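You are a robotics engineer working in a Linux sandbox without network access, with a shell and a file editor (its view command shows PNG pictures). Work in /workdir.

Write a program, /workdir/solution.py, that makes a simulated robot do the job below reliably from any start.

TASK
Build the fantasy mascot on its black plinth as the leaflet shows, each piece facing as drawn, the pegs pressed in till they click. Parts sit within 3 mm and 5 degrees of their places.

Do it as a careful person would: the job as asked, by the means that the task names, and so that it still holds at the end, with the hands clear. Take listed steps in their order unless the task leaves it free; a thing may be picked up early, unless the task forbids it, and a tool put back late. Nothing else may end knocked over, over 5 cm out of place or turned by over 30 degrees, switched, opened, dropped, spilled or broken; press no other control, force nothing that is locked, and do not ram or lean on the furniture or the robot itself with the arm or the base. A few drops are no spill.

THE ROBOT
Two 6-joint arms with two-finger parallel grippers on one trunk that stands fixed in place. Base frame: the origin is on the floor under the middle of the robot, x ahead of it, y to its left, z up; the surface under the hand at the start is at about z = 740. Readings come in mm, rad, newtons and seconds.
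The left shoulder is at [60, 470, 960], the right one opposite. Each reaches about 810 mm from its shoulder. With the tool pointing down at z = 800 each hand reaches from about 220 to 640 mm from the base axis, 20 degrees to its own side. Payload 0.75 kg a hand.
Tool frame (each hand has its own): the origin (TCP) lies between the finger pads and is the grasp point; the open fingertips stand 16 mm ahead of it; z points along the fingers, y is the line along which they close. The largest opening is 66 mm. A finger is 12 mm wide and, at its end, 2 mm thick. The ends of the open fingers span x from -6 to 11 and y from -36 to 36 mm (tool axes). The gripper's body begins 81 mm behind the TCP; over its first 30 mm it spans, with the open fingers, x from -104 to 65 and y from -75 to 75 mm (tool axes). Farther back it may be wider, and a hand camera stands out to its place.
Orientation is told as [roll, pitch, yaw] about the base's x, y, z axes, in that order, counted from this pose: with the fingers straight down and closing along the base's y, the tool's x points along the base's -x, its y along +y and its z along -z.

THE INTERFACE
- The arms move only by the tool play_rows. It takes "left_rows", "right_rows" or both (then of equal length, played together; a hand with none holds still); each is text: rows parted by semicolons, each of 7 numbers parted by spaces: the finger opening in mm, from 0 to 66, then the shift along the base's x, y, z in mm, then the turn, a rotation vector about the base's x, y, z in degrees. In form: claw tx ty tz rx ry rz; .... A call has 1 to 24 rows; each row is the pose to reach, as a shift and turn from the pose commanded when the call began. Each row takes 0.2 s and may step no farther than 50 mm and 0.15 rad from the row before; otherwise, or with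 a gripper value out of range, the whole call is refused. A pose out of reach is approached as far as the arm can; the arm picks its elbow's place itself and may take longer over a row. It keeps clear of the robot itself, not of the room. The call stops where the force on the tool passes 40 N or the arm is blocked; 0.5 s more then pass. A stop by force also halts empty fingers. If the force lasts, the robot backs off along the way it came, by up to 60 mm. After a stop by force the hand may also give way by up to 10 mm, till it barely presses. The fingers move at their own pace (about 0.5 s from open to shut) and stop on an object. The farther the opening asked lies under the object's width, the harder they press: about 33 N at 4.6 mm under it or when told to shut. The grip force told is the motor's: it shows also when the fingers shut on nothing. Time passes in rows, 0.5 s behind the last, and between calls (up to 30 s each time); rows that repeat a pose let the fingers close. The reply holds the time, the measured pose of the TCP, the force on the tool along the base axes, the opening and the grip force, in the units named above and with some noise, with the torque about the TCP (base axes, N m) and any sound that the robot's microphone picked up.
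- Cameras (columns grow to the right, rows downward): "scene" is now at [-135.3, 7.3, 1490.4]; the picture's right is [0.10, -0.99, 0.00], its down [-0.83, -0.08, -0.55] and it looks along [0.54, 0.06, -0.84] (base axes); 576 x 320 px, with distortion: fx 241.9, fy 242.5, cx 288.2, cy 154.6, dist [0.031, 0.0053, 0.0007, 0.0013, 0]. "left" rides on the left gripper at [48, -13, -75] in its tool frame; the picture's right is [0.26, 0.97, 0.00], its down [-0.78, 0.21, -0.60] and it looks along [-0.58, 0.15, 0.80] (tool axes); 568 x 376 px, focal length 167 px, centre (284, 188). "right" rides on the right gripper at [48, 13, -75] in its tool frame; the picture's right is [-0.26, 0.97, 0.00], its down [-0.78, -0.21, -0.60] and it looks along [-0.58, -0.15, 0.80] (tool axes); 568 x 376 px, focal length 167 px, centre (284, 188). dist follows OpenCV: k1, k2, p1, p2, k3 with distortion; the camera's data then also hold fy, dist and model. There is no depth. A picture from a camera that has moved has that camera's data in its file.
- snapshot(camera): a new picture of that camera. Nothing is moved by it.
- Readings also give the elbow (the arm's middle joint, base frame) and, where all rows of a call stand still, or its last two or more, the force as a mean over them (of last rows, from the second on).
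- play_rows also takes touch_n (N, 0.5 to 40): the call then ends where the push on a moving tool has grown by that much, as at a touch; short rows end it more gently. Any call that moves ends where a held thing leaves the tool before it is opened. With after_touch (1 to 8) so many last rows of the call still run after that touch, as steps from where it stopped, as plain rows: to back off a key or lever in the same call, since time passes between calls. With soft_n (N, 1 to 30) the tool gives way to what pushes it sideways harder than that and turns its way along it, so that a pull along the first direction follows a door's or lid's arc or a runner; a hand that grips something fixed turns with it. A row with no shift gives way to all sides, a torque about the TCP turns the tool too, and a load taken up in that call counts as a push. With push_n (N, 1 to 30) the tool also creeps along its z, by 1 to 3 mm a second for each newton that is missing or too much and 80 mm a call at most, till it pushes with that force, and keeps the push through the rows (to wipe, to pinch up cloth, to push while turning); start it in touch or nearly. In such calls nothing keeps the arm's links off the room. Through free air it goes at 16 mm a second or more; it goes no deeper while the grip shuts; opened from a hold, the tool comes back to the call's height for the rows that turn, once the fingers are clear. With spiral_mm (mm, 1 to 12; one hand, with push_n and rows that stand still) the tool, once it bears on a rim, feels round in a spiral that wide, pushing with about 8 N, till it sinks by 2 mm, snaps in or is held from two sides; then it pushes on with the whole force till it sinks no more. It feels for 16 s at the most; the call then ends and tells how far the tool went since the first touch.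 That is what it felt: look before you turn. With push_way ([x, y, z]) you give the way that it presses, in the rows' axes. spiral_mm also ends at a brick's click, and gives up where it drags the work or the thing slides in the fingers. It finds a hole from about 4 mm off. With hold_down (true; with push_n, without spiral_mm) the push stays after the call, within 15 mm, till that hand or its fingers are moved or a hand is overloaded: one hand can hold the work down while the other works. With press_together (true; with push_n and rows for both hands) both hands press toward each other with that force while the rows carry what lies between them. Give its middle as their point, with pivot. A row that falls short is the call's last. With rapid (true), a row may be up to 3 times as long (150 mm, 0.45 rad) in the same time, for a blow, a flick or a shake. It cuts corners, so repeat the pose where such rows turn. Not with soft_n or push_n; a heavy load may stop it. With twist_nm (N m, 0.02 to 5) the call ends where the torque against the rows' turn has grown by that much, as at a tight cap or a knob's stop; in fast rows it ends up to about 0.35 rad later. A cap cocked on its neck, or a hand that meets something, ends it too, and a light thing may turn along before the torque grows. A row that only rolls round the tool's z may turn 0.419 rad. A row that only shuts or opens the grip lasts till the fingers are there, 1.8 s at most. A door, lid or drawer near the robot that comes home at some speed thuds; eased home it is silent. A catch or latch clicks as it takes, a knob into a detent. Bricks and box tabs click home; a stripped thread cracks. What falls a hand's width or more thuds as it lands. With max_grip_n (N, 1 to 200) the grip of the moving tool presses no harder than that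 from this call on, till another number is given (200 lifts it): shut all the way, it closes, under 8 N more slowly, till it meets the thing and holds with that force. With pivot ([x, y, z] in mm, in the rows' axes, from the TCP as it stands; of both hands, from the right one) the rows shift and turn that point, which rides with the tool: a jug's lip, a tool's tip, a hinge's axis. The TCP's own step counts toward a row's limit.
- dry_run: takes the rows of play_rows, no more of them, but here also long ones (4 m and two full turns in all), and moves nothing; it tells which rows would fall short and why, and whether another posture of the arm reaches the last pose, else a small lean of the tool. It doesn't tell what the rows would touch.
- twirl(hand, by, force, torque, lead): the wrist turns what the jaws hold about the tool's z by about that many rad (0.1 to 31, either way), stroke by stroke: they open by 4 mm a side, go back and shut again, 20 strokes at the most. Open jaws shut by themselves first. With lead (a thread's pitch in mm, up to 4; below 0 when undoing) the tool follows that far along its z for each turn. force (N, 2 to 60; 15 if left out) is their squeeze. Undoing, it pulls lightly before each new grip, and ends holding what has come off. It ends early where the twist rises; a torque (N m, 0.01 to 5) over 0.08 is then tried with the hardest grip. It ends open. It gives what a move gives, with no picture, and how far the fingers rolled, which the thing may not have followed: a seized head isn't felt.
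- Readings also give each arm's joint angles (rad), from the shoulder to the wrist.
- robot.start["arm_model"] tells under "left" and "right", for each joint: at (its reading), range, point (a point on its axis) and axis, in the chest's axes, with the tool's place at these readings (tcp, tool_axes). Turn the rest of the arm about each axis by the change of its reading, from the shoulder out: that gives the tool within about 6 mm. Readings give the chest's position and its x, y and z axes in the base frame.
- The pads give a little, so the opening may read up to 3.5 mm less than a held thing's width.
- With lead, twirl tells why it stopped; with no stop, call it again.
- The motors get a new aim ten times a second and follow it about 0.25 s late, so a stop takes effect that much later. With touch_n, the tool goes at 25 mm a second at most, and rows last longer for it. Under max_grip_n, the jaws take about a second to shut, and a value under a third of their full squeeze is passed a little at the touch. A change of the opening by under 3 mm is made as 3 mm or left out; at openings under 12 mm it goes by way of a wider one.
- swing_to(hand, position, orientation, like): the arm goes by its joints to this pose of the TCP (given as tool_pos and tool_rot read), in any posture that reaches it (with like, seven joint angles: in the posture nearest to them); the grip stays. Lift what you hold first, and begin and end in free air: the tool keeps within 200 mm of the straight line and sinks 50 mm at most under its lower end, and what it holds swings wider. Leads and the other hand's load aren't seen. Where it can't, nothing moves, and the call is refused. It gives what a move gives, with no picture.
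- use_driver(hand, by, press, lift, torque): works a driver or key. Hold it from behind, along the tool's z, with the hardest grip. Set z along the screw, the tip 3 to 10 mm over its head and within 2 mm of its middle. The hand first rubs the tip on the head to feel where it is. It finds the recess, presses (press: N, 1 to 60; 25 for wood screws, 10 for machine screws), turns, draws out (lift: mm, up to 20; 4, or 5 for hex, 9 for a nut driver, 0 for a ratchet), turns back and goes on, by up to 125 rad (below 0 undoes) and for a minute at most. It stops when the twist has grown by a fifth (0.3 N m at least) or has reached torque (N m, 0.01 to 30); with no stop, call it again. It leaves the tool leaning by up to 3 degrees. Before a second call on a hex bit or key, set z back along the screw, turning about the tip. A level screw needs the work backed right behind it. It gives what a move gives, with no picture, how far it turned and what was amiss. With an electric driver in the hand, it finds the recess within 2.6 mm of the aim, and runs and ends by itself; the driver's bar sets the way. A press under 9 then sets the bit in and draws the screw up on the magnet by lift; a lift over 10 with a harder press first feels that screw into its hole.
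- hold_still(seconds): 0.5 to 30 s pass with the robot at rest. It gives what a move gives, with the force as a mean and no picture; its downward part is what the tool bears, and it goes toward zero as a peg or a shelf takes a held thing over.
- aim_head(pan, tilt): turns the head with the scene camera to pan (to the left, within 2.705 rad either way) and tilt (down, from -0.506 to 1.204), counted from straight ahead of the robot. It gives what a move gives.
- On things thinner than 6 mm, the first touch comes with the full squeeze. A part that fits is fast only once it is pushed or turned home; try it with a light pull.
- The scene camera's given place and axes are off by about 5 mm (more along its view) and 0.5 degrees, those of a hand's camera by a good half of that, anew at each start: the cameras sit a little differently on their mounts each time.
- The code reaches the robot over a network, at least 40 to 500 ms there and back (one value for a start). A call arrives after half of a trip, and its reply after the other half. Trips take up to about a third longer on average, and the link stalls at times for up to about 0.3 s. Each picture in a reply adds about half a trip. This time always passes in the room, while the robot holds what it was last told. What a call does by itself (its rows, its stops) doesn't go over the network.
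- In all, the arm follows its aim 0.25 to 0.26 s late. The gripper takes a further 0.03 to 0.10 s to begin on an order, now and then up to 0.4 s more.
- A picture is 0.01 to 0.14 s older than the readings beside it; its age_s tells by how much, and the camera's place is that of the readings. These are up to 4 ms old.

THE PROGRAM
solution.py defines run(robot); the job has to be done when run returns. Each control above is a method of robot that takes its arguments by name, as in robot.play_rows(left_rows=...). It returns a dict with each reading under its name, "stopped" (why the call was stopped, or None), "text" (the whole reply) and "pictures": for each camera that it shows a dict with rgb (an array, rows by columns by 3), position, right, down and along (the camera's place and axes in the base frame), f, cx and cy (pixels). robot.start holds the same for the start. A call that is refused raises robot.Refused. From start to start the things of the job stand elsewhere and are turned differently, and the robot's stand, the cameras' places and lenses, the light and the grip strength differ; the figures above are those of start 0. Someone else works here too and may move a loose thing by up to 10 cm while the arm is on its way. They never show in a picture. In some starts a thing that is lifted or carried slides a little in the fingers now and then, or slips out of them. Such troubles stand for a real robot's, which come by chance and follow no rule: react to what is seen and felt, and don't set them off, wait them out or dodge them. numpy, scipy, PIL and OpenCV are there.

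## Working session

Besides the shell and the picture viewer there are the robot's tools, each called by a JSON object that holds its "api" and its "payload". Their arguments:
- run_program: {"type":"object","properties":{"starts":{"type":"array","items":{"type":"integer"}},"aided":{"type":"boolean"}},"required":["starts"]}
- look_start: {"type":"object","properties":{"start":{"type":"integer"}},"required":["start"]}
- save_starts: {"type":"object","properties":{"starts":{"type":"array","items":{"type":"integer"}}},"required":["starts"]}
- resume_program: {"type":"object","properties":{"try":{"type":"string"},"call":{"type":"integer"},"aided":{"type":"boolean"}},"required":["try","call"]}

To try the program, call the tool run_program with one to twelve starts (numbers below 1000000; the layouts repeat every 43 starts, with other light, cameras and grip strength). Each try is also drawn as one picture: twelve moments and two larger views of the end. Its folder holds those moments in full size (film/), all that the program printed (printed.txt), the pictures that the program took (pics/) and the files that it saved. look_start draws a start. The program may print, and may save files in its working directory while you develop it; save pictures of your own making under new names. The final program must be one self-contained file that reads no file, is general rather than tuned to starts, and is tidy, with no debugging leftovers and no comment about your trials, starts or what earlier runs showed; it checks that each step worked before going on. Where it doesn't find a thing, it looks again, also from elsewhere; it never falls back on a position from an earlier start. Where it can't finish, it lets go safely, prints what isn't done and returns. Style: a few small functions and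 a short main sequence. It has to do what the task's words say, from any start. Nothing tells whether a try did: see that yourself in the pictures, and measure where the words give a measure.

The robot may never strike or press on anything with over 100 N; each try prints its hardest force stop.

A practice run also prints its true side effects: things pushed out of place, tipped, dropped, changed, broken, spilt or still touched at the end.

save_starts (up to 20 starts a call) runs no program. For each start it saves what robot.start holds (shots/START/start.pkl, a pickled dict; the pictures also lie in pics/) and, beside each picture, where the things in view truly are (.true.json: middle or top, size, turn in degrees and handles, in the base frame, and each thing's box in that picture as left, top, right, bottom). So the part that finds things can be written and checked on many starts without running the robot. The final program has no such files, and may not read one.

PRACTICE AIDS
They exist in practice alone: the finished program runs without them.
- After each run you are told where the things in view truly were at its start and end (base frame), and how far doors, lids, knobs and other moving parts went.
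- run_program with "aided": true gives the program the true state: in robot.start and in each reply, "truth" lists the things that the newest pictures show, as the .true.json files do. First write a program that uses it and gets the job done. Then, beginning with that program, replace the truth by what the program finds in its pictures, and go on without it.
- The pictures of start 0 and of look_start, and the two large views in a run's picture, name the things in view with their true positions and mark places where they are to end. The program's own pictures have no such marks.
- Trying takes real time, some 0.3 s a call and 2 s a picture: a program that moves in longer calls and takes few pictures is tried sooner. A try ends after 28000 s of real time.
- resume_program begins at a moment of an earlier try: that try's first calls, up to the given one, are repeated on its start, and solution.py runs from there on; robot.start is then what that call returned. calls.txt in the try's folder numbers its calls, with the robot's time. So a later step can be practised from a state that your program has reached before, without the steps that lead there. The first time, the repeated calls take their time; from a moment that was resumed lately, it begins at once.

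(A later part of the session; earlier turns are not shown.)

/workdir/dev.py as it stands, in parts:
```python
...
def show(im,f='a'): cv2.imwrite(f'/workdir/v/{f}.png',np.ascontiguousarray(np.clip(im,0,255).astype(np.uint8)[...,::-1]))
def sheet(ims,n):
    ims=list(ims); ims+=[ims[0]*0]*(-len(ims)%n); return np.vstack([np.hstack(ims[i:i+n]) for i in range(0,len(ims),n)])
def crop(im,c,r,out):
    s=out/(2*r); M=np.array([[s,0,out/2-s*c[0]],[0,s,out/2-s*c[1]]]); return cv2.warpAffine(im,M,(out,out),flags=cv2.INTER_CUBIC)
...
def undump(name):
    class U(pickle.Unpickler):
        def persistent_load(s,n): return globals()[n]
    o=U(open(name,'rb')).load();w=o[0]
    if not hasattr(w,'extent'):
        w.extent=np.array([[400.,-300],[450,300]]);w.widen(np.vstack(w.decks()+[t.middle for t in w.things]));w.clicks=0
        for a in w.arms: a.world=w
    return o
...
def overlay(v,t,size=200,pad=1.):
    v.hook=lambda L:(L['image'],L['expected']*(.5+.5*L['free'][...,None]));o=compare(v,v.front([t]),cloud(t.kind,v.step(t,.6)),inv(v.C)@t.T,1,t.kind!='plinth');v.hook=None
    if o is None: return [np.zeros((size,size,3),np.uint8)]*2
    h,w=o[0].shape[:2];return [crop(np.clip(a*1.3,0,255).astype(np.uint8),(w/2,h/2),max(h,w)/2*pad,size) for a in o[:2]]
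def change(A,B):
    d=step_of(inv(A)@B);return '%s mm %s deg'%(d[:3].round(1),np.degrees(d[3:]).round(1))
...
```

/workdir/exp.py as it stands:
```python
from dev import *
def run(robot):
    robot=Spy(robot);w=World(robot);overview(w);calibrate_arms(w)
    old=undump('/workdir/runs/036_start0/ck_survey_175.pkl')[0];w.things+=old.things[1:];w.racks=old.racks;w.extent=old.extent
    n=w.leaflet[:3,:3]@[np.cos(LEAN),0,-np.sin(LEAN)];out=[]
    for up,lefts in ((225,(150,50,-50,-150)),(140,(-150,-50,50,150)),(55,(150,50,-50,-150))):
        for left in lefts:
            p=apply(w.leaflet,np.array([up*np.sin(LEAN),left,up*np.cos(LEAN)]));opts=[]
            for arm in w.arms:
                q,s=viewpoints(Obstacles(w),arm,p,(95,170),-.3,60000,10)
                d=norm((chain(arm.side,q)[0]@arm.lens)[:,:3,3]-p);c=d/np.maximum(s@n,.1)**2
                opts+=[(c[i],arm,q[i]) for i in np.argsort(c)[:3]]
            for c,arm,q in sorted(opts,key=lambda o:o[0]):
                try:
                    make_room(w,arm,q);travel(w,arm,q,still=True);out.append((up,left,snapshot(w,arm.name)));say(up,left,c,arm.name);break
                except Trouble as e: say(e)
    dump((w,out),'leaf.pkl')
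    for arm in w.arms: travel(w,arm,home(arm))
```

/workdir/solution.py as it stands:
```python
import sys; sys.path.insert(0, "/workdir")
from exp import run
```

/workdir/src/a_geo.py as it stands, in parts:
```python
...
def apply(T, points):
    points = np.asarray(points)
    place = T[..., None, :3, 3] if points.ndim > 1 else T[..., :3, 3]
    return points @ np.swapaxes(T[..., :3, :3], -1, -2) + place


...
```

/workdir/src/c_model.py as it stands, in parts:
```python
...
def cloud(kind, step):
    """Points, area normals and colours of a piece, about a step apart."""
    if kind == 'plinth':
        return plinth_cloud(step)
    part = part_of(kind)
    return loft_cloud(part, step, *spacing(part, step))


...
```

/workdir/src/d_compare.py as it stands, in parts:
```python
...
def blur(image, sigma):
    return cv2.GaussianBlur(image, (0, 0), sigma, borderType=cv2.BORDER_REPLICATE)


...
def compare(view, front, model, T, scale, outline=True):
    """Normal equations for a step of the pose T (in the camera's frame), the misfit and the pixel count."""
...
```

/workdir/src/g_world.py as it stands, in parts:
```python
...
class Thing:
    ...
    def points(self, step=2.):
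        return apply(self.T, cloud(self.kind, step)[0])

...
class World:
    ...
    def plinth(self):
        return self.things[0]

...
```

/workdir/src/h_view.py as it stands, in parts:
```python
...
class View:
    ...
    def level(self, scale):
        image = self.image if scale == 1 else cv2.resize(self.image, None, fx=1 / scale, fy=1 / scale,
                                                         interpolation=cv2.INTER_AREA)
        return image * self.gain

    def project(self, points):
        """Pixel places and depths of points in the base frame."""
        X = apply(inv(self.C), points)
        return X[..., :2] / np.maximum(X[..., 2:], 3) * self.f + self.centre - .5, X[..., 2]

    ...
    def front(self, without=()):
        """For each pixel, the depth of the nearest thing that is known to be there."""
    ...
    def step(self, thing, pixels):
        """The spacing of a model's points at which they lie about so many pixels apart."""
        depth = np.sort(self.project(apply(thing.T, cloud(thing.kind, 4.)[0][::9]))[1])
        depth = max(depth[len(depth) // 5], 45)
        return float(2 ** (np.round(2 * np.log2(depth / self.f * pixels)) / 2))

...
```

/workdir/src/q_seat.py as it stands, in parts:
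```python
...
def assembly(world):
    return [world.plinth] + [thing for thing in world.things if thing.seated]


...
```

View /workdir/v/a.png

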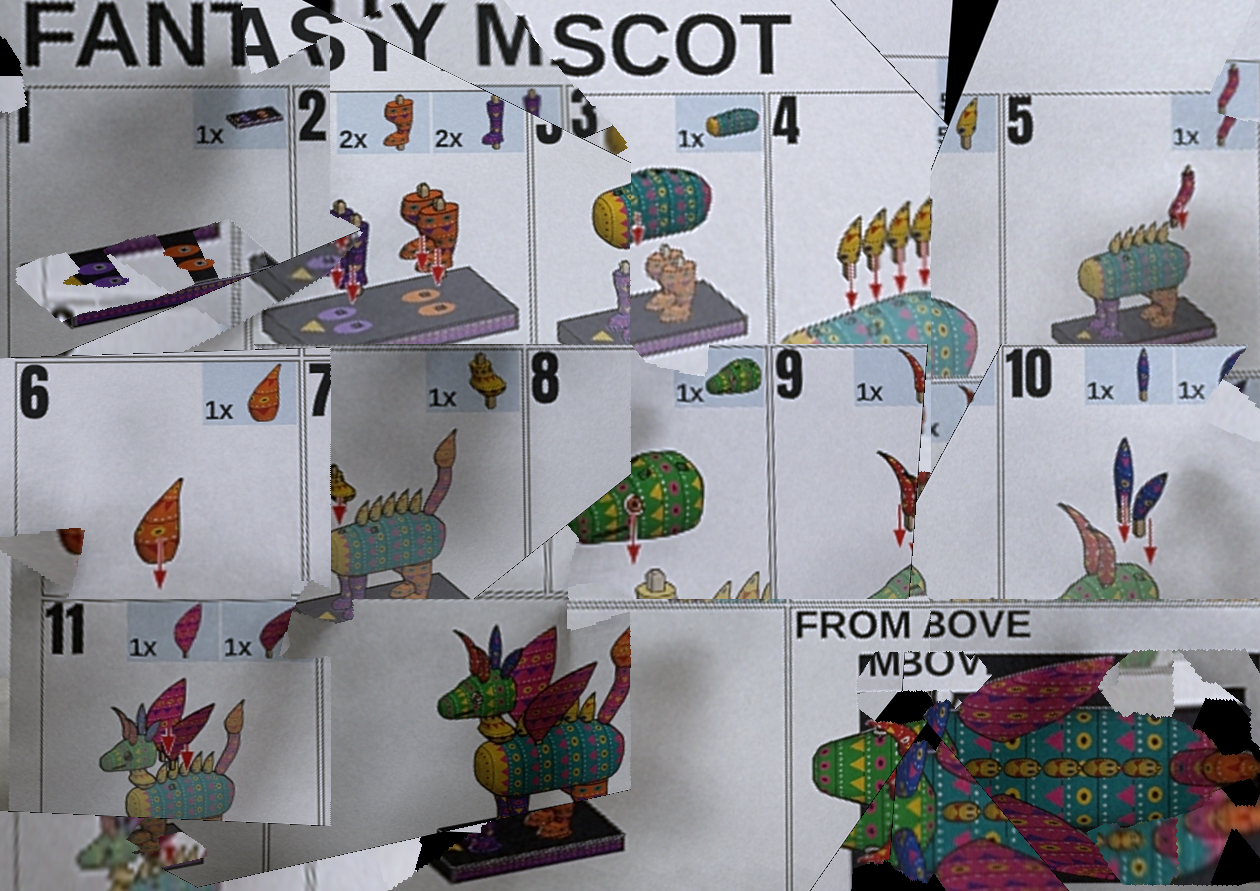

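```bash
cd /workdir; cat > t.py <<'E'
from dev import *
w,out=undump('runs/038_start0/leaf.pkl')
def rect(i,u0,u1,l0,l1,s=3.5):
    v=out[i][2];U,Lf=np.mgrid[u1:u0:-1/s,l1:l0:-1/s]
    P=apply(w.leaflet,np.dstack([U*np.sin(LEAN),Lf,U*np.cos(LEAN)]))
    return cv2.remap(v.level(1),v.project(P)[0].astype(np.float32),None,cv2.INTER_CUBIC)*1.15
show(np.vstack([np.hstack([rect(9,-10,110,-10,170),rect(10,-10,110,-215,-35)]),np.hstack([rect(4,80,200,-215,-35),rect(6,80,200,-40,140)])]))
print([ (u,l,v.C[:3,3].round()) for u,l,v in out])
E
python3 t.py
```

```text
[(225, 150, array([693., 230., 990.])), (225, 50, array([697., 147., 999.])), (225, -50, array([ 671.,   76., 1019.])), (225, -150, array([ 674.,  -83., 1010.])), (140, -150, array([641., -77., 907.])), (140, -50, array([639.,  57., 919.])), (140, 50, array([655., 125., 918.])), (140, 150, array([669., 236., 934.])), (55, 150, array([615., 233., 823.])), (55, 50, array([614., 127., 817.])), (55, -50, array([596.,  50., 845.])), (55, -150, array([606., -72., 829.]))]
```

View /workdir/v/a.png

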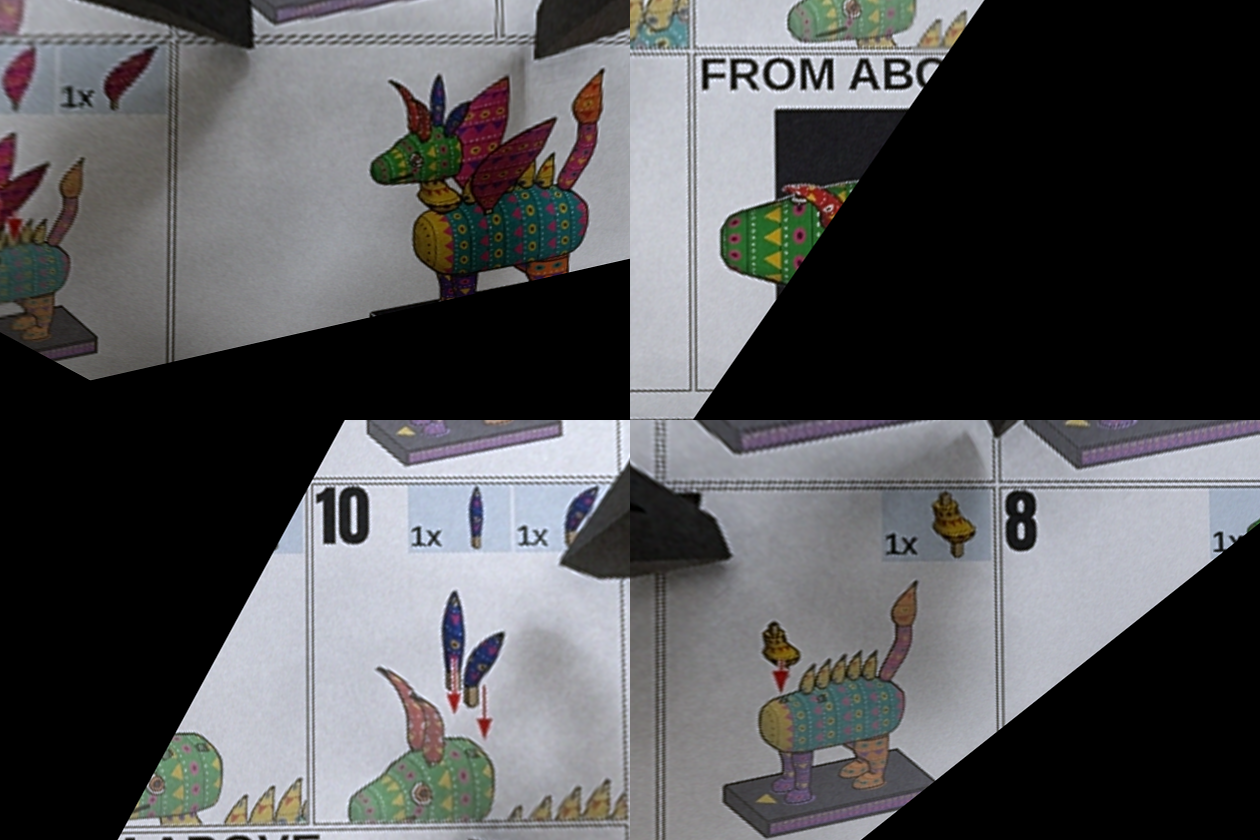

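```bash
cd /workdir; printf 'import sys; sys.path.insert(0, "/workdir")\nfrom dev import full as run\n' > solution.py; awk '/PLAN body/{f=1} f' runs/036_start0/say.txt | grep -v -E "    off|    press" | cut -c1-190 | head -90
```

```text
[848 143] PLAN body (0.5, 0, 87.1) left 0 cost 3.4 at [-3. -0.  2.] z [ 0.54 -0.   -0.84] y [-0.  1. -0.] w 58 p 58 wedge -0.02 body [326.9  91.5 771.9] yaw 78 tilt 0 low 738.2
[862 146]   match body [0.143] [18941.] [ 0.1 -0.1  0. ] mm [-0.1 -0.2 -0.1] deg
[873 146]   at grasp [ 0.3  0.  -2.7] mm [0.  0.2 0.2] deg [-3.4  8.   0.3]
[875 146]   at grasp [ 0.5 -0.1 -2.2] mm [ 0.1  0.2 -0. ] deg [-2.9  4.4  0.6]
[877 146]   shut body 57.7 [57.795]
[879 152]   match body [0.293] [41578.] [-0.4 -0.5 -0.3] mm [ 0.1 -0.2  0.1] deg
[879 152]   stay 1.1799166734328066
[893 154]   watch 186 3.2 [ 0.79  0.11 -0.61]
[903 155]   watch 174 3.6 [ 0.92  0.29 -0.28]
[908 158]   measure [0.239 0.228] [74344. 26424.] piece [-0.1  0.7  0.8] mm [ 0.1 -0.2 -0.3] deg host [-1.2 -0.9 -0.6] mm [-2.4 -0.1 -0.1] deg
[918 158]   in? True [ 0.5 -1.8  2.3] [ 1.4 -1.2  1.3]
[920 158]   down [ 0.689 -2.075  0.863] [-0.008  0.001 -0.003]
[920 161]   measure [0.241 0.202] [59051. 13908.] piece [ 0.  -0.5 -0.2] mm [-0.3  0.   0.1] deg host [-0.1 -0.3  0.4] mm [-0.1 -0.  -0.1] deg
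[920 161]   seen [ 0.849 -2.256  0.394] [-0.012  0.001 -0.002]
[931 161]   PRESSED 20.0 of 19 [-0.1  0.3 -0.6] [-5.   4.  14.3] 0.0 0
[935 166]   measure [0.242 0.254] [38499. 52419.] piece [ 0.3 -2.1 -0.5] mm [ 2.5  0.3 -0.2] deg host [-0.3  0.3 -0. ] mm [0.6 0.1 0.3] deg
[935 166] SEAT body clicks 0 True [ 0.4 -1.4 -0.4] mm [ 1.8  0.2 -0.5] deg [ 0.9 -1.4 86.7] to plinth [ 0.9 -1.4 86.7] mm [ 1.8  0.2 -0.5] deg
[935 166]   POKE left (-44, 0) cost 0.0 at [-45.  -0.  38.] z [ 0.14  0.07 -0.99] y [-0.27 -0.96 -0.11] w 0 p 0 wedge 0.00
[976 166]   PRESSED 42 of 42 [ 0.3 -0.  -0.9] [ 5.2 -4.  39.2] 0.0 0
[979 167]   measure [0.459 0.446] [11794. 12419.] piece [-0.5 -1.9 -2.6] mm [ 3.  -0.2  0.4] deg host [ 0.9  0.3 -1.4] mm [ 0.9 -0.6  0.2] deg
[979 168]   match plinth [0.574] [23718.] [ 0.5 -0.6  0.1] mm [-0.5  0.3 -0.8] deg
[979 174]   wide match [0.571 0.57 ] [23904. 23806.] [ 0.5 -1.1  0.1] mm [-0.7  0.3 -0.8] deg
[979 174]   match body [0.112] [11735.] [ 1.1 -0.4  0.1] mm [-1.2  0.2 -0.8] deg
[979 175]   measure [0.137 0.14 ] [11741. 12351.] piece [ 0.8 -2.4 -2.4] mm [ 1.9  0.1 -0.1] deg host [ 1.   0.1 -1.6] mm [ 0.9 -0.5  0.3] deg
[979 175] SEAT body clicks 0 True [ 0.6 -1.1 -0.8] mm [ 1.   0.6 -0.4] deg [ 1.1 -1.1 86.3] to plinth [ 1.1 -1.1 86.3] mm [ 1.   0.6 -0.4] deg
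[979 175]   POKE right (42, 0) cost 0.0 at [42. -0. 43.] z [-0.03  0.06 -1.  ] y [ 0.95 -0.32 -0.05] w 0 p 0 wedge 0.00
[1021 175]    TEXT 555 play_rows ['stopped in row 2 (right hand): the force on the tool passed its limit at 41 N (the readings are from after the stop); the commanded pose is now the measure
[1022 175]   PRESSED 38 of 42 [ 0.6 -2.3  0.3] [-3.8 -5.5 -3.7] 0.0 0
[1024 176]   measure [0.988 0.903] [8630. 9696.] piece [ 1.7 -0.6  1.1] mm [ 2.   0.5 -0.3] deg host [0.5 0.4 1.3] mm [ 0.6  0.4 -0.1] deg
[1024 176]   match plinth [0.529] [17005.] [0.1 0.1 0.3] mm [-0.5 -0.  -0.1] deg
[1024 181]   wide match [0.53  0.526] [17022. 16939.] [0.  0.  0.3] mm [-0.6 -0.  -0.1] deg
[1024 181]   match body [0.117] [8366.] [-0.4  0.6 -0.5] mm [-0.6 -0.1 -0.1] deg
[1024 182]   measure [0.879 0.804] [8588. 9674.] piece [ 1.7 -0.7  1.2] mm [ 3.   0.4 -0.4] deg host [0.8 0.8 2.1] mm [ 1.1  0.5 -0.2] deg
[1024 182] SEAT body clicks 0 False [ 0.2  0.1 -0.9] mm [ 1.9 -0.1 -0.2] deg [ 0.7  0.1 86.2] to plinth [ 0.7  0.1 86.2] mm [ 1.9 -0.1 -0.2] deg
[1024 182] TROUBLE 560 the body is not in its seat ['fill']
[1047 183]   match plinth [0.682] [9516.] [-0.2 -0.6  0.8] mm [-1.7 -0.5 -0.3] deg
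[1047 188]   wide match [0.683 0.682] [9528. 9517.] [-0.2 -0.7  0.9] mm [-1.8 -0.5 -0.3] deg
[1047 189]   match plinth [0.683] [9500.] [ 2.4 -1.2  0.7] mm [-1.4 -0.5 -1.4] deg
[1047 195]   wide match [0.684 0.683] [9517. 9526.] [ 2.6 -1.3  0.9] mm [-1.5 -0.5 -1.4] deg
[1047 195]   match plinth [0.682] [9516.] [ 0.2 -0.9  0.8] mm [-1.4 -0.5  0.1] deg
[1047 201]   wide match [0.684 0.683] [9528. 9525.] [ 0.3 -1.   0.9] mm [-1.5 -0.6  0.1] deg
[1047 202]   match plinth [1.193] [24286.] [ 1.2 -1.4  1.1] mm [-0.3 -1.8 -0.1] deg
[1047 209]   wide match [1.139 1.091] [ 8804. 12726.] [-10.1   3.9  -5. ] mm [2.1 2.3 2.2] deg
[1047 209] PLAN body (0.5, 0, 87.1) right 0 cost 3.2 at [15. -0. -1.] z [-0.86 -0.   -0.5 ] y [-0.  1. -0.] w 58 p 58 wedge -0.01 body [461.1 -13.8 853.1] yaw -89 tilt 2 low 818.7
[1077 210]   match body [0.149] [16345.] [-0.7  0.4 -0.2] mm [-1.8  0.  -0.1] deg
[1083 210]   at grasp [-0.3  1.3  0.2] mm [-0.1  0.1  0. ] deg [ 4.3  1.5 -1.7]
[1084 210]   shut body 57.7 [57.78]
[1086 212]   match body [0.204] [33540.] [-0.2  0.1  0.4] mm [-0.5  0.2 -0.1] deg
[1086 212]   stay 1.289975877107508
[1090 213]   watch 180 2.4 [ 0.79 -0.45 -0.42]
[1099 214]   watch 208 4.0 [ 0.83 -0.46 -0.3 ]
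[1102 220]   measure [0.197 1.046] [84210. 59509.] piece [-0.2  0.6 -0.8] mm [ 0.5  0.  -0. ] deg host [ 0.1 -2.5  0.9] mm [-2.8 -0.6 -0.8] deg
[1102 221]   match plinth [1.105] [80146.] [-0.  -4.   0.3] mm [-4.8 -0.5 -0.8] deg
[1102 228]   wide match [1.099 1.136] [60801. 67489.] [ 1.5  2.7 -0.7] mm [-13.8  -0.3   4. ] deg
[1102 231]   measure [0.188 1.066] [84195. 59860.] piece [-0.3  0.7 -0.9] mm [ 0.5 -0.  -0. ] deg host [ 0.2 -5.6  1.6] mm [-6.  -1.  -1.9] deg
[1102 235]   watch 232 4.7 [-0.46 -0.78 -0.42]
[1135 238]   measure [0.187 1.072] [98062. 62544.] piece [-0.7  0.2 -1.2] mm [-0.2 -0.1 -0.1] deg host [ 0.4 -1.8  0.6] mm [-2.8 -1.2 -0.8] deg
[1135 239]   match plinth [1.102] [84139.] [-0.6 -3.6  1.3] mm [-3.  -0.8 -1. ] deg
[1135 249]   wide match [1.058 1.078] [62315. 76359.] [-10.4   2.3   0.2] mm [-5.5 -2.  -3.4] deg
[1135 252]   measure [0.19  1.056] [98014. 57684.] piece [-0.7  0.1 -1.3] mm [-0.2 -0.1 -0.1] deg host [ 0.8 -3.6  0.9] mm [-5.3 -2.4 -2.3] deg
[1135 255]   watch 221 5.3 [ 0.86  0.25 -0.44]
[1168 265]   measure [0.21  1.047] [118101.  69400.] piece [ 0.1 -0.4 -0.2] mm [-0.1 -0.   0.1] deg host [ 0.3 -2.1  0.1] mm [-2.  -0.3 -0.8] deg
[1168 266]   match plinth [1.121] [99605.] [-0.2 -4.   1.3] mm [-2.4 -0.3  0.4] deg
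[1168 279]   wide match [1.105 1.087] [93306. 82311.] [-6.3  2.8  4.9] mm [-6.9 -1.   4.9] deg
[1168 284]   measure [0.215 1.054] [117921.  66964.] piece [ 0.2 -0.4 -0.2] mm [-0.1 -0.   0.1] deg host [ 0.7 -3.8 -0.3] mm [-3.8 -0.4 -1.3] deg
[1168 284] TROUBLE 591 the body or its seat is not to be seen ['fill', 'place', 'insert', 'sight_joint']
[1214 286] PLAN body (0.5, 0, 87.1) right 0 cost 4.8 at [35. -0. -2.] z [-0.91 -0.   -0.42] y [-0.  1.  0.] w 58 p 58 wedge -0.01 body [ 326.  -478.4  980.6] yaw -7 tilt 88 low 895.5
[1215 286]    TEXT 596 play_rows ['heard: thud']
[1215 286]   match body [1.312] [30307.] [ 0.3  1.6 -1.4] mm [ 3.6 -1.   0.4] deg
[1215 288]   wide match [1.268 1.322] [33602. 31962.] [0.  1.  2.5] mm [17.6 -5.5  3. ] deg
[1215 288] TROUBLE 597 the body is not where it was ['fill', 'place', 'fetch', 'pick', 'come_to']
[1223 290] PLAN body (0.5, 0, 87.1) right 0 cost 4.9 at [-1. -0.  0.] z [-0.67 -0.   -0.74] y [-0.  1. -0.] w 58 p 58 wedge -0.02 body [ 326.8 -479.6  982.3] yaw -7 tilt 89 low 897.2
[1225 290]   match body [1.343] [29607.] [-0.7  1.  -1.5] mm [ 1.1 -0.1 -0.4] deg
[1225 293]   wide match [1.213 1.248] [25423. 24964.] [ -2.5 -14.2  -3.5] mm [ 5.8 -1.5 -4.6] deg
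[1225 293] TROUBLE 602 the body is not where it was ['fill', 'place', 'fetch', 'pick', 'come_to']
[1234 296] PLAN body (0.5, 0, 87.1) right 0 cost 6.8 at [20. -0.  3.] z [-0.7  -0.   -0.71] y [-0.  1. -0.] w 58 p 58 wedge -0.02 body [ 325.1 -477.4  981.4] yaw -0 tilt 88 low 896.3
[1237 296]   match body [1.339] [29559.] [-0.9  1.3 -1.5] mm [ 1.8  0.2 -0.6] deg
[1237 298]   wide match [1.225 1.223] [30290. 26077.] [ -2.2 -11.4  -3.3] mm [ 7.2 -2.1 -3.7] deg
[1237 298] TROUBLE 607 the body is not where it was ['fill', 'place', 'fetch', 'pick', 'come_to']
[1245 301] PLAN body (0.5, 0, 87.1) right 0 cost 6.9 at [54. -0. -2.] z [-0.96 -0.   -0.26] y [-0.  1.  0.] w 56 p 57 wedge 0.01 body [ 324.3 -479.4  979.5] yaw -3 tilt 88 low 894.4
[1248 302]   match body [1.323] [30242.] [-0.1  0.6 -0.9] mm [ 2.  -0.3  1. ] deg
[1248 303]   wide match [1.29  1.302] [24030. 31406.] [ -4.5 -15.3  -4. ] mm [ 0.9 -0.2  4. ] deg
[1248 303] TROUBLE 612 the body is not where it was ['fill', 'place', 'fetch', 'pick', 'come_to']
[1256 306] PLAN body (0.5, 0, 87.1) right 0 cost 7.7 at [39. -0.  2.] z [-0.58 -0.   -0.82] y [-0.  1. -0.] w 57 p 58 wedge -0.01 body [ 327.5 -478.   985.2] yaw 4 tilt 88 low 900.1
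[1259 307]   match body [1.31] [30058.] [-0.6  1.1 -1. ] mm [-0.3 -0.3 -1.2] deg
[1259 308]   wide match [1.209 1.243] [29081. 32844.] [-0.3 -6.7 -0.2] mm [ 9.7 -1.1 -9.3] deg
[1259 308] TROUBLE 617 the body is not where it was ['fill', 'place', 'fetch', 'pick', 'come_to']
```

```bash
cd /workdir; cat > t.py <<'E'
from dev import *
w,M,V=undump('runs/036_start0/trouble_591.pkl')
print([(v.call,v.arm.name) for v in V])
print(w.plinth.T)
for t in assembly(w)[1:]: print(t.kind,change(w.plinth.T,t.T))
def draw(v):
    im=np.clip(v.level(1)*1.3,0,255).astype(np.uint8).copy()
    for t in assembly(w):
        uv,z=v.project(t.points(3.)[::2]);u=uv.round().astype(int);ok=(z>10)&(u>=0).all(1)&(u<[568,376]).all(1);im[u[ok,1],u[ok,0]]=(0,255,0)
    return im
show(sheet([draw(v) for v in V[-4:]],2))
E
python3 t.py
```

```text
[(533, 'left'), (534, 'right'), (559, 'left'), (560, 'right'), (564, 'right'), (566, 'right'), (568, 'right'), (570, 'right'), (576, 'right'), (578, 'right'), (581, 'left'), (583, 'left'), (587, 'left'), (591, 'left')]
[[  0.045   0.966   0.253 417.459]
 [ -0.996   0.024   0.085 -72.803]
 [  0.076  -0.256   0.964 765.417]
 [  0.      0.      0.      1.   ]]
hind leg [ 42.7 -16.5  -0.4] mm [2.2 0.1 1.4] deg
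hind leg [42.  17.  -0.1] mm [ 0.4 -0.3 -0.2] deg
front leg [-43.6 -17.2  -0. ] mm [ 0.  -0.2  1.1] deg
front leg [-44.4  17.2   0.5] mm [ 0.3 -0.6 -0. ] deg
```

View /workdir/v/a.png

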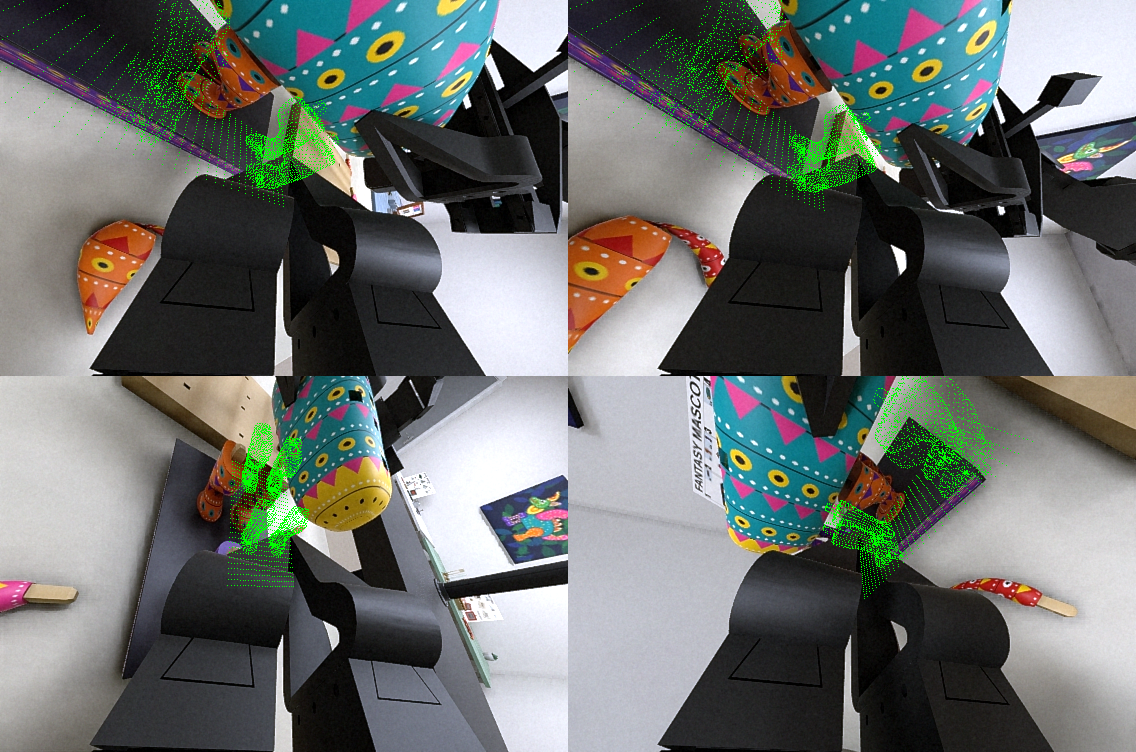

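```bash
cd /workdir; cat >> dev.py <<'E'
def dots(v,things,colour=(0,255,0)):
    im=np.clip(v.level(1)*1.3,0,255).astype(np.uint8).copy()
    for t in things:
        uv,z=v.project(t.points(3.)[::3]);u=uv.round().astype(int);ok=(z>10)&(u>=0).all(1)&(u<im.shape[1::-1]).all(1);im[u[ok,1],u[ok,0]]=colour
    return im
E
cat > t.py <<'E'
from dev import *
w,M,V=undump('runs/036_start0/trouble_560.pkl')
print([(v.call,v.arm.name) for v in V])
print(w.plinth.T)
for v in V[-4:]:
  for t in assembly(w):
    o=compare(v,v.front([t]),cloud(t.kind,v.step(t,.65)),inv(v.C)@t.T,1,t.kind!='plinth')
    print(v.call,t.kind,o and np.round(o[2:],2))
show(sheet([dots(v,assembly(w)[:5]) for v in V[-4:]],2))
E
python3 t.py
```

```text
[(466, 'right'), (470, 'left'), (480, 'left'), (483, 'left'), (486, 'right'), (488, 'right'), (494, 'left'), (495, 'right'), (506, 'left'), (507, 'right'), (533, 'left'), (534, 'right'), (559, 'left'), (560, 'right')]
[[  0.018   1.     -0.005 461.617]
 [ -1.      0.018  -0.    -12.382]
 [ -0.      0.005   1.    761.986]
 [  0.      0.      0.      1.   ]]
533 plinth None
533 body [    0.97 11805.  ]
533 hind leg None
533 hind leg None
533 front leg None
533 front leg None
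534 plinth [  1.23 216.  ]
534 body [ 0.97 64.  ]
534 hind leg None
534 hind leg [  1.06 583.  ]
534 front leg None
534 front leg None
559 plinth [  0.87 678.  ]
559 body None
559 hind leg None
559 hind leg None
559 front leg None
559 front leg [  0.83 243.  ]
560 plinth [  0.59 437.  ]
560 body [   0.92 8265.  ]
560 hind leg None
560 hind leg None
560 front leg None
560 front leg None
```

View /workdir/v/a.png

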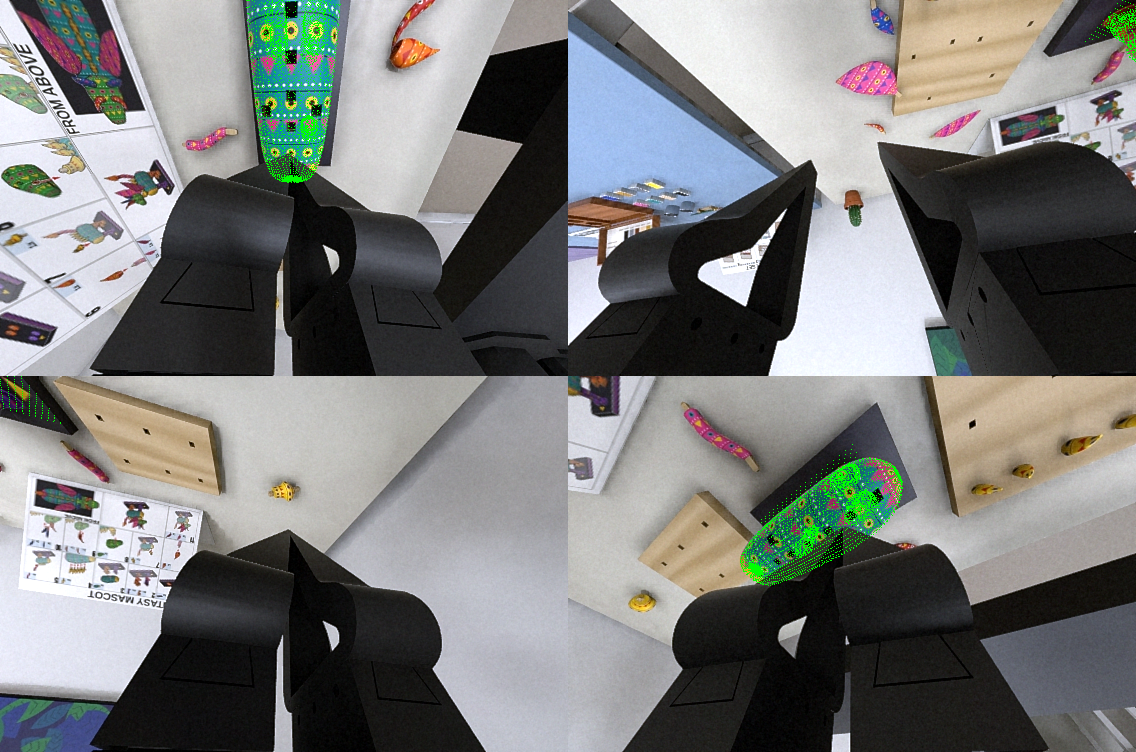

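```bash
cd /workdir; awk '/FOUND/{f=1} /PLAN body/{f=0} f' runs/036_start19/say.txt | grep -v -E "    off|    press|  watch|  measure|  down|  stay" | cut -c1-170 | sed -n 12,100p
```

```text
[322 44] SEAT front leg clicks 0 True [ 0.3 -0.3  0.8] mm [ 0.3 -0.2 -1. ] deg [-43.7  16.7   0.8] to plinth [-43.7  16.7   0.8] mm [ 0.3 -0.2 -1. ] deg
[322 45]   ANEW left cost 0.9 at [ 1. -0. 21.] z [-0.01  0.   -1.  ] y [ 0.71  0.71 -0.01] w 16 p 23 wedge 0.61
[338 46]   match front leg [0.643] [1595.] [-0.3  3.2 -0.1] mm [2.7 0.1 1.3] deg
[338 47]   wide match [0.675 0.678] [1636. 1624.] [-0.9  3.4 -0.8] mm [3.1 0.8 4.6] deg
[338 47] TROUBLE 204 the front leg is not where it was ['fill', 'press_again', 'press_anew', 'come_to']
[354 48]   match plinth [0.181] [17748.] [ 0.3 -0.6 -1.9] mm [-0.3 -0.6  0.2] deg
[354 48] SEAT front leg clicks 0 True [-0.1  0.2  1.4] mm [-0.  1. -1.] deg [-44.1  17.2   1.4] to plinth [-44.1  17.2   1.4] mm [-0.  1. -1.] deg
[354 49]   ANEW left cost 1.5 at [ 3.  1. 22.] z [ 0.65  0.18 -0.74] y [ 0.26 -0.97 -0.01] w 15 p 20 wedge 0.29
[364 49]   match front leg [0.724] [1713.] [-1.6 -1.1  1.7] mm [-1.1  1.6 -2.3] deg
[364 49]   wide match [0.67  0.725] [1723. 1730.] [-0.8  4.   2.5] mm [3.9 0.6 2.8] deg
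[364 49] TROUBLE 215 the front leg is not where it was ['fill', 'press_again', 'press_anew', 'come_to']
[382 50]   match plinth [0.198] [19221.] [-0.3 -0.2 -0.1] mm [-0.3 -0.1 -0.1] deg
[382 51] SEAT front leg clicks 0 True [-0.   0.2  1.3] mm [-0.   0.9 -1.2] deg [-44.   17.2   1.3] to plinth [-44.   17.2   1.3] mm [-0.   0.9 -1.2] deg
[382 52]   ANEW left cost 2.4 at [ 1.  0. 21.] z [-0.04  0.   -1.  ] y [-0.5   0.87  0.02] w 16 p 23 wedge 0.51
[386 52]   match front leg [0.751] [1435.] [-2.7 -0.1  1.4] mm [0.5 2.7 1.2] deg
[386 52]   wide match [0.794 0.704] [1506. 1501.] [ 0.5 -3.8  1.5] mm [-3.4 -0.5 -1.6] deg
[386 52] TROUBLE 226 the front leg is not where it was ['fill', 'press_again', 'press_anew', 'come_to']
[402 53]   match plinth [0.152] [20634.] [0.7 0.5 1. ] mm [ 0.3  0.4 -0.3] deg
[402 54] SEAT front leg clicks 0 True [0.9 0.6 0.8] mm [ 0.5 -0.7 -0.4] deg [-43.1  17.6   0.8] to plinth [-43.1  17.6   0.8] mm [ 0.5 -0.7 -0.4] deg
[402 54]   ANEW left cost 2.4 at [ 0.  0. 24.] z [ 0.41 -0.75 -0.52] y [-0.87 -0.5   0.04] w 16 p 20 wedge 0.21
[409 55]   match front leg [0.204] [2219.] [-1.1 -1.3 -1.4] mm [-0.   0.5 -0.3] deg
[413 55]   at grasp [-0.9  0.3 -0.8] mm [ 0.1 -0.1  0. ] deg [ 0.2  0.1 -1.1]
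[414 55]   shut front leg 15.0 [16.178]
[414 55]   match front leg [0.368] [4208.] [ 0.4  0.  -0.1] mm [-0.1 -0.1 -0.4] deg
[424 55]    TEXT 248 play_rows ['heard: snap']
[424 55]   PRESSED 22.0 of 29 [-1.   1.2 -1.5] [  7.  -10.3  14.8] 0.0 1
[429 55] SEAT front leg clicks 1 True [ 0.  -1.  -1.2] mm [ 0.2 -0.  -0.2] deg [-44.   16.   -1.2] to plinth [-44.   16.   -1.2] mm [ 0.2 -0.  -0.2] deg
[429 59] PLAN hind leg (42, 17, 0) left 0 cost 5.8 at [-2.  0. 48.] z [-0.02 -0.97 -0.26] y [ 1.   -0.   -0.06] w 40 p 41 wedge -0.01 hind leg [549.4 380.9 746.4] yaw 18 
[441 59]   match hind leg [0.132] [4126.] [ 0.1  0.2 -0.6] mm [0.5 0.  0.5] deg
[445 59]   at grasp [ 0.7  0.2 -1.9] mm [-0.2  0.2  0. ] deg [-5.9  2.   2.1]
[447 59]   at grasp [ 0.6  0.5 -2. ] mm [-0.1 -0.1 -0.2] deg [ 7.7 -2.   2. ]
[449 59]   shut hind leg 38.1 [40.13]
[451 59]   match hind leg [0.154] [7478.] [-0.8 -0.  -0.5] mm [-0.1 -0.3 -2.2] deg
[479 62]   in? True [ 0.3 -0.3  5.6] [-8.7  4.8  4. ]
[480 63]   seen [-0.243 -0.389  1.813] [ 0.028 -0.009  0.01 ]
[489 63]   PRESSED 20.0 of 20 [ 0.6 -0.4 -0.4] [ 3.2 -1.  17.8] 0.0 0
[494 64] SEAT hind leg clicks 0 True [-0.2  0.2  1.1] mm [ 0.9 -0.3 -0.1] deg [41.8 17.2  1.1] to plinth [41.8 17.2  1.1] mm [ 0.9 -0.3 -0.1] deg
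[494 64]   ANEW right cost 1.2 at [ 5.  3. 37.] z [ 0.18  0.68 -0.71] y [0.84 0.26 0.47] w 40 p 43 wedge 1.25
[505 65]   match hind leg [0.209] [2292.] [ 0.3  0.8 -0.9] mm [-0.3  0.4 -1.1] deg
[511 65]   at grasp [-0.3  0.8 -1.1] mm [-0.2  0.1 -0.1] deg [ 3.   3.3 -1.3]
[512 65]   at grasp [ 0.6  2.5 -1.2] mm [-0.   0.2  0. ] deg [-1.9 -1.7  0.3]
[515 65]   shut hind leg 36.9 [40.205]
[515 65]   match hind leg [0.302] [3017.] [-2.7 -1.  -1.8] mm [-2.4  3.5  0.9] deg
[526 65]    TEXT 306 play_rows ['heard: snap']
[526 65]   PRESSED 24.0 of 34 [-0.5 -1.7 -0.5] [ 7.7  6.5 16.8] 0.0 1
[530 65]   match hind leg [0.452] [3135.] [ 0.   0.5 -0.3] mm [ 0.1 -0.   0. ] deg
[530 66]   wide match [0.433 0.432] [3110. 3093.] [-0.4  0.4 -0.7] mm [0.1 0.  0. ] deg
[530 66] SEAT hind leg clicks 1 True [ 0.4  0.6 -2.2] mm [-0.3 -0.  -0.1] deg [42.4 17.6 -2.2] to plinth [42.4 17.6 -2.2] mm [-0.3 -0.  -0.1] deg
[530 68] TROUBLE 311 no hind leg can be picked up ['fill', 'place', 'fetch']
[540 68] TROUBLE 313 no hind leg can be picked up ['fill', 'place', 'fetch']
[542 69] PLAN front leg (-44, -17, 0) left 0 cost 4.0 at [-0.  3. 52.] z [-0.   -0.97 -0.26] y [ 1. -0. -0.] w 23 p 24 wedge -0.11 front leg [499.6 393.  748.3] yaw 141 t
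[545 69]   match front leg [0.166] [2535.] [-0.1 -1.7 -0.5] mm [-0.   0.3  0.3] deg
[550 69]   at grasp [-0.5  1.8 -1.4] mm [-0.2  0.4 -0.3] deg [-2.2  0.3  2.9]
[551 69]   at grasp [-0.6  1.6 -1.4] mm [-0.2  0.4 -0.3] deg [0.2 0.8 2.5]
[554 69]   shut front leg 22.2 [23.412]
[555 69]   match front leg [0.133] [5308.] [-1.8 -0.7 -0.2] mm [-0.   1.4  4.8] deg
[555 71]   options [6.424 6.437 6.444 6.444]
[566 71]   match front leg [0.226] [6930.] [0.  0.4 0.1] mm [-0.4  0.1  0.8] deg
[572 71]   at grasp [-0.1 -0.6  0.8] mm [ 0.1 -0.1 -0. ] deg [ 2.8  3.5 -0.9]
[573 71]   shut front leg 27.3 [27.873]
[576 71]   match front leg [0.279] [5679.] [1.  4.6 3.1] mm [-1.3 -0.3  0.9] deg
[576 72]   options [4.257 4.405 4.457 4.487]
[592 72]   match front leg [0.438] [4117.] [-0.2  1.2  0.7] mm [ 0.5  0.  -0.1] deg
[592 73]   wide match [0.38  0.381] [4042. 4042.] [-0.2  2.2  1.6] mm [ 0.8  0.1 -0. ] deg
[599 73]   at grasp [0.7 0.8 0.1] mm [ 0.1 -0.   0.1] deg [-3.8  1.3 -1.2]
[600 73]   shut front leg 15.3 [14.682]
[604 73]   match front leg [0.717] [4950.] [-1.3 -0.7 -2.6] mm [-2.  -0.3  1.1] deg
[604 74]   wide match [0.254 0.254] [4792. 4790.] [ 1.8 -2.3 -8.4] mm [-2.2 -0.  -0.5] deg
[635 77]   in? True [ 0.7 -0.6  8.5] [-4.2 11.1  4.8]
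[636 78]   seen [0.299 0.543 4.559] [0.031 0.006 0.017]
[646 78]   PRESSED 20.0 of 20 [-0.7  0.8 -0.8] [ 2.9 -5.7 13.6] 0.0 0
[650 78] SEAT front leg clicks 0 True [ 0.3 -0.   1. ] mm [ 0.4 -0.1  1.2] deg [-43.7 -17.    1. ] to plinth [-43.7 -17.    1. ] mm [ 0.4 -0.1  1.2] deg
[650 79]   ANEW right cost 2.4 at [ 6.  1. 18.] z [ 0.65  0.18 -0.74] y [ 0.26 -0.97 -0.01] w 14 p 20 wedge 0.37
[666 79]   match front leg [0.666] [1580.] [-2.8 -0.2  0.1] mm [0.5 1.8 0.7] deg
[666 80]   wide match [0.705 0.705] [1604. 1604.] [-3.2 -0.3  0.6] mm [0.6 2.  1.4] deg
[666 80] TROUBLE 379 the front leg is not where it was ['fill', 'press_again', 'press_anew', 'come_to']
[685 81]   match plinth [0.718] [21948.] [-1.  -0.7 -0.1] mm [ 0.4 -1.1 -0.6] deg
[685 87]   wide match [0.721 0.716] [21533. 22115.] [-1.  -0.7 -0.2] mm [ 0.4 -1.1 -0.6] deg
[685 87]   match plinth [0.721] [21802.] [ 0.  -1.  -2.5] mm [ 0.4 -0.8  0.3] deg
[685 93]   wide match [0.72  0.718] [21564. 21740.] [ 0.1 -1.  -2.6] mm [ 0.4 -0.8  0.3] deg
[685 93]   match plinth [1.394] [12663.] [-1.2 -2.8 -1. ] mm [ 1.1  0.7 -1.8] deg
[685 97]   wide match [1.069 1.174] [4280. 6227.] [12.9 -2.3 -7.7] mm [0.8 1.6 4.5] deg
[685 98]   match plinth [1.083] [24897.] [ 0.3  1.5 -1.9] mm [4.  0.2 2.3] deg
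[685 103]   wide match [0.988 0.99 ] [21750. 22192.] [ 1.7  2.7 -2.4] mm [5.  1.9 1.9] deg
[685 104] PLAN front leg (-44, -17, 0) right 0 cost 2.1 at [-0.  3. 50.] z [-0.    0.87 -0.5 ] y [-1.  0.  0.] w 22 p 24 wedge -0.07 front leg [411.5   2.7 789.9] yaw -1 
[713 104]   match front leg [0.475] [2349.] [-3.1  0.4  1.5] mm [-3.   0.6  5.6] deg
[713 105]   wide match [0.338 0.336] [2341. 2338.] [-2.5  2.7  1.5] mm [-0.8  0.1  2.4] deg
[720 105]   at grasp [-0.1  0.7  0.2] mm [-0.  -0.1  0. ] deg [ 0.5  1.2 -2.8]
[722 105]   shut front leg 21.3 [22.395]
```

```bash
cd /workdir; ls runs/036_start19/*.pkl | xargs -n1 basename | tr '\n' ' '; cat > t.py <<'E'
from dev import *
ims=[]
for n in (204,215,379):
    w,M,V=undump('runs/036_start19/trouble_%d.pkl'%n);v=V[-1]
    t=[t for t in w.things if t.seated and t.kind=='front leg'][-1 if n<300 else 0]
    if n==379: t=min([t for t in w.things if t.seated and t.kind=='front leg'],key=lambda t:apply(inv(w.plinth.T),t.middle)[1])
    ims.append(np.hstack([cv2.resize(dots(v,[]),(453,300)),*overlay(v,t,300,1.3)]))
show(np.vstack(ims))
E
python3 t.py
```

```text
ck1_253.pkl ck2_311.pkl ck2_315.pkl ck3_463.pkl ck3_791.pkl ck_survey_167.pkl state.pkl trouble_204.pkl trouble_215.pkl trouble_226.pkl trouble_311.pkl trouble_313.pkl trouble_379.pkl trouble_412.pkl trouble_472.pkl trouble_476.pkl trouble_545.pkl trouble_617.pkl trouble_651.pkl trouble_731.pkl trouble_761.pkl trouble_783.pkl 
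```

View /workdir/v/a.png

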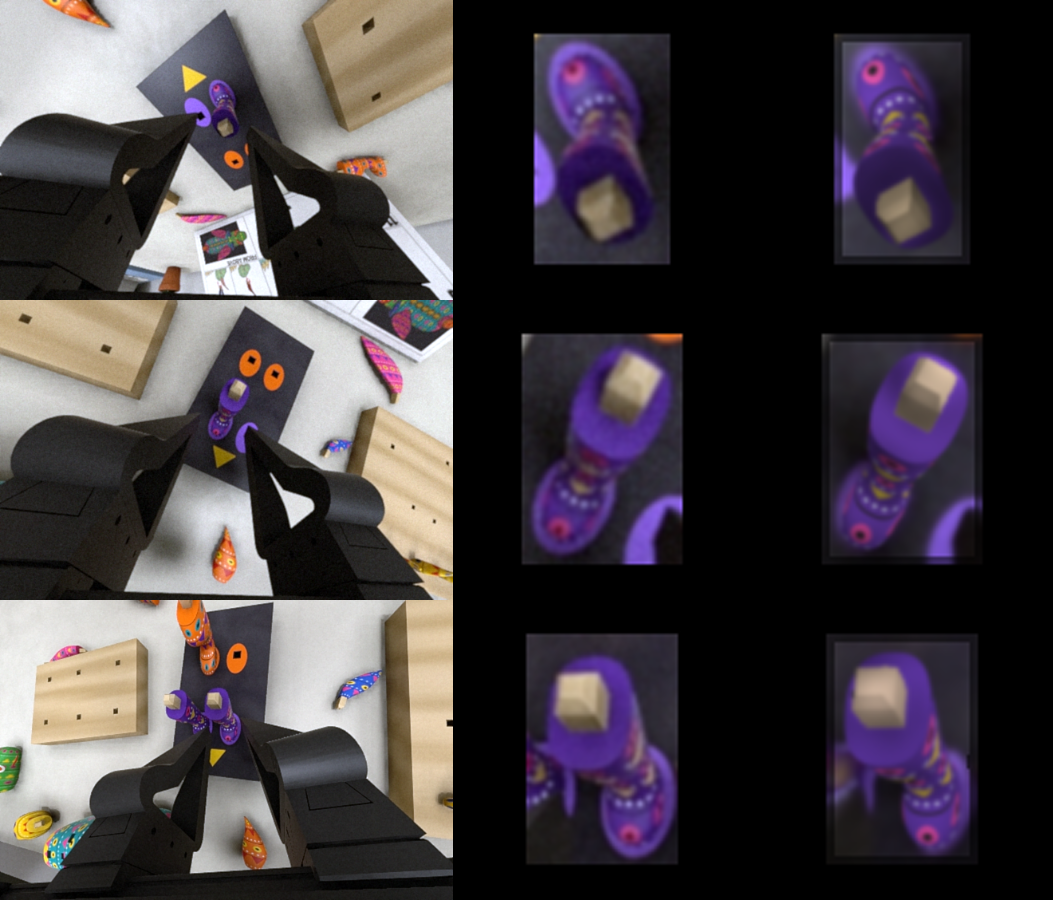

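```bash
cd /workdir; cat > t.py <<'E'
from dev import *
ims=[]
for n in (204,215,379):
    w,M,V=undump('runs/036_start19/trouble_%d.pkl'%n);v=V[-1]
    t=[t for t in w.things if t.seated and t.kind=='front leg'][-1 if n<300 else 0]
    if n==379: t=min([t for t in w.things if t.seated and t.kind=='front leg'],key=lambda t:apply(inv(w.plinth.T),t.middle)[1])
    T0=t.T
    for g in (3,2,1.4,1.4,1,1,.7,.7):
        r=fit([[t]],[v],[(2,.04)],(g,),(.3,.001));print(n,g,r.misfit,r.pixels,change(T0,t.T))
    v.hook=lambda L:(L['image']/L['level'],L['expected']/L['level'],((L['cover']>.9)&L['free']).astype(np.float32))
    im,ex,ins=compare(v,v.front([t]),cloud(t.kind,v.step(t,.65)),inv(v.C)@t.T,1);v.hook=None
    both=np.dstack([ex,im,np.ones_like(ins)])*ins[...,None];sm=blur(both,2.5);fine=(both-sm*(ins/(sm[...,6]+1e-3))[...,None])
    h,w_=ins.shape
    ims.append(np.hstack([crop(np.clip(a,0,255).astype(np.uint8),(w_/2,h/2),max(h,w_)/2,280) for a in (im*110,ex*110,128+250*fine[...,3:6],128+250*fine[...,:3])]))
show(np.vstack(ims))
E
python3 t.py
```

```text
204 3 [0.128] [61.] [-0.9  1.   0.4] mm [ 0.5  1.2 -0.2] deg
204 2 [0.219] [127.] [-1.9  1.9  1.4] mm [ 1.   1.8 -0.3] deg
204 1.4 [0.371] [344.] [-2.2  2.6  2.9] mm [1.3 1.3 0.2] deg
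204 1.4 [0.375] [365.] [-2.1  3.1  3.4] mm [1.6 0.9 0.8] deg
204 1 [0.726] [1698.] [-1.5  3.4  2.5] mm [2.2 0.5 1.5] deg
204 1 [0.684] [1676.] [-1.1  3.5  1.4] mm [2.6 0.4 2.2] deg
204 0.7 [0.69] [1640.] [-0.8  3.5  0.6] mm [2.8 0.3 2.6] deg
204 0.7 [0.665] [1618.] [-0.7  3.5  0. ] mm [2.9 0.4 2.6] deg
215 3 [0.114] [62.] [-1.   1.   1.4] mm [ 1.   1.4 -0.6] deg
215 2 [0.16] [137.] [-2.2  1.   2.4] mm [ 1.   1.9 -1.2] deg
215 1.4 [0.325] [387.] [-2.9  1.   3.1] mm [ 1.   2.1 -1.4] deg
215 1.4 [0.352] [392.] [-3.3  0.9  3.3] mm [ 1.   2.4 -1.5] deg
215 1 [0.84] [1804.] [-3.4  1.   2.9] mm [ 1.   2.9 -1.2] deg
215 1 [0.825] [1798.] [-3.4  1.1  2.8] mm [ 1.1  3.  -0.9] deg
215 0.7 [0.821] [1793.] [-3.4  1.1  2.7] mm [ 1.1  3.1 -0.8] deg
215 0.7 [0.819] [1792.] [-3.4  1.1  2.8] mm [ 1.1  3.1 -0.7] deg
379 3 [0.084] [59.] [-2.1 -1.1  0.1] mm [-0.5  1.2  0.1] deg
379 2 [0.24] [345.] [-2.8 -1.   0.4] mm [-0.2  1.7  0.2] deg
379 1.4 [0.29] [339.] [-3.1 -0.8  0.6] mm [0.1 1.9 0.5] deg
379 1.4 [0.32] [349.] [-3.2 -0.7  0.8] mm [0.2 1.8 0.8] deg
379 1 [0.718] [1603.] [-3.3 -0.6  0.7] mm [0.3 2.  1.1] deg
379 1 [0.713] [1592.] [-3.3 -0.4  0.7] mm [0.4 2.1 1.1] deg
379 0.7 [0.707] [1603.] [-3.2 -0.3  0.6] mm [0.5 2.  1.2] deg
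379 0.7 [0.709] [1606.] [-3.2 -0.3  0.6] mm [0.5 2.  1.3] deg
```

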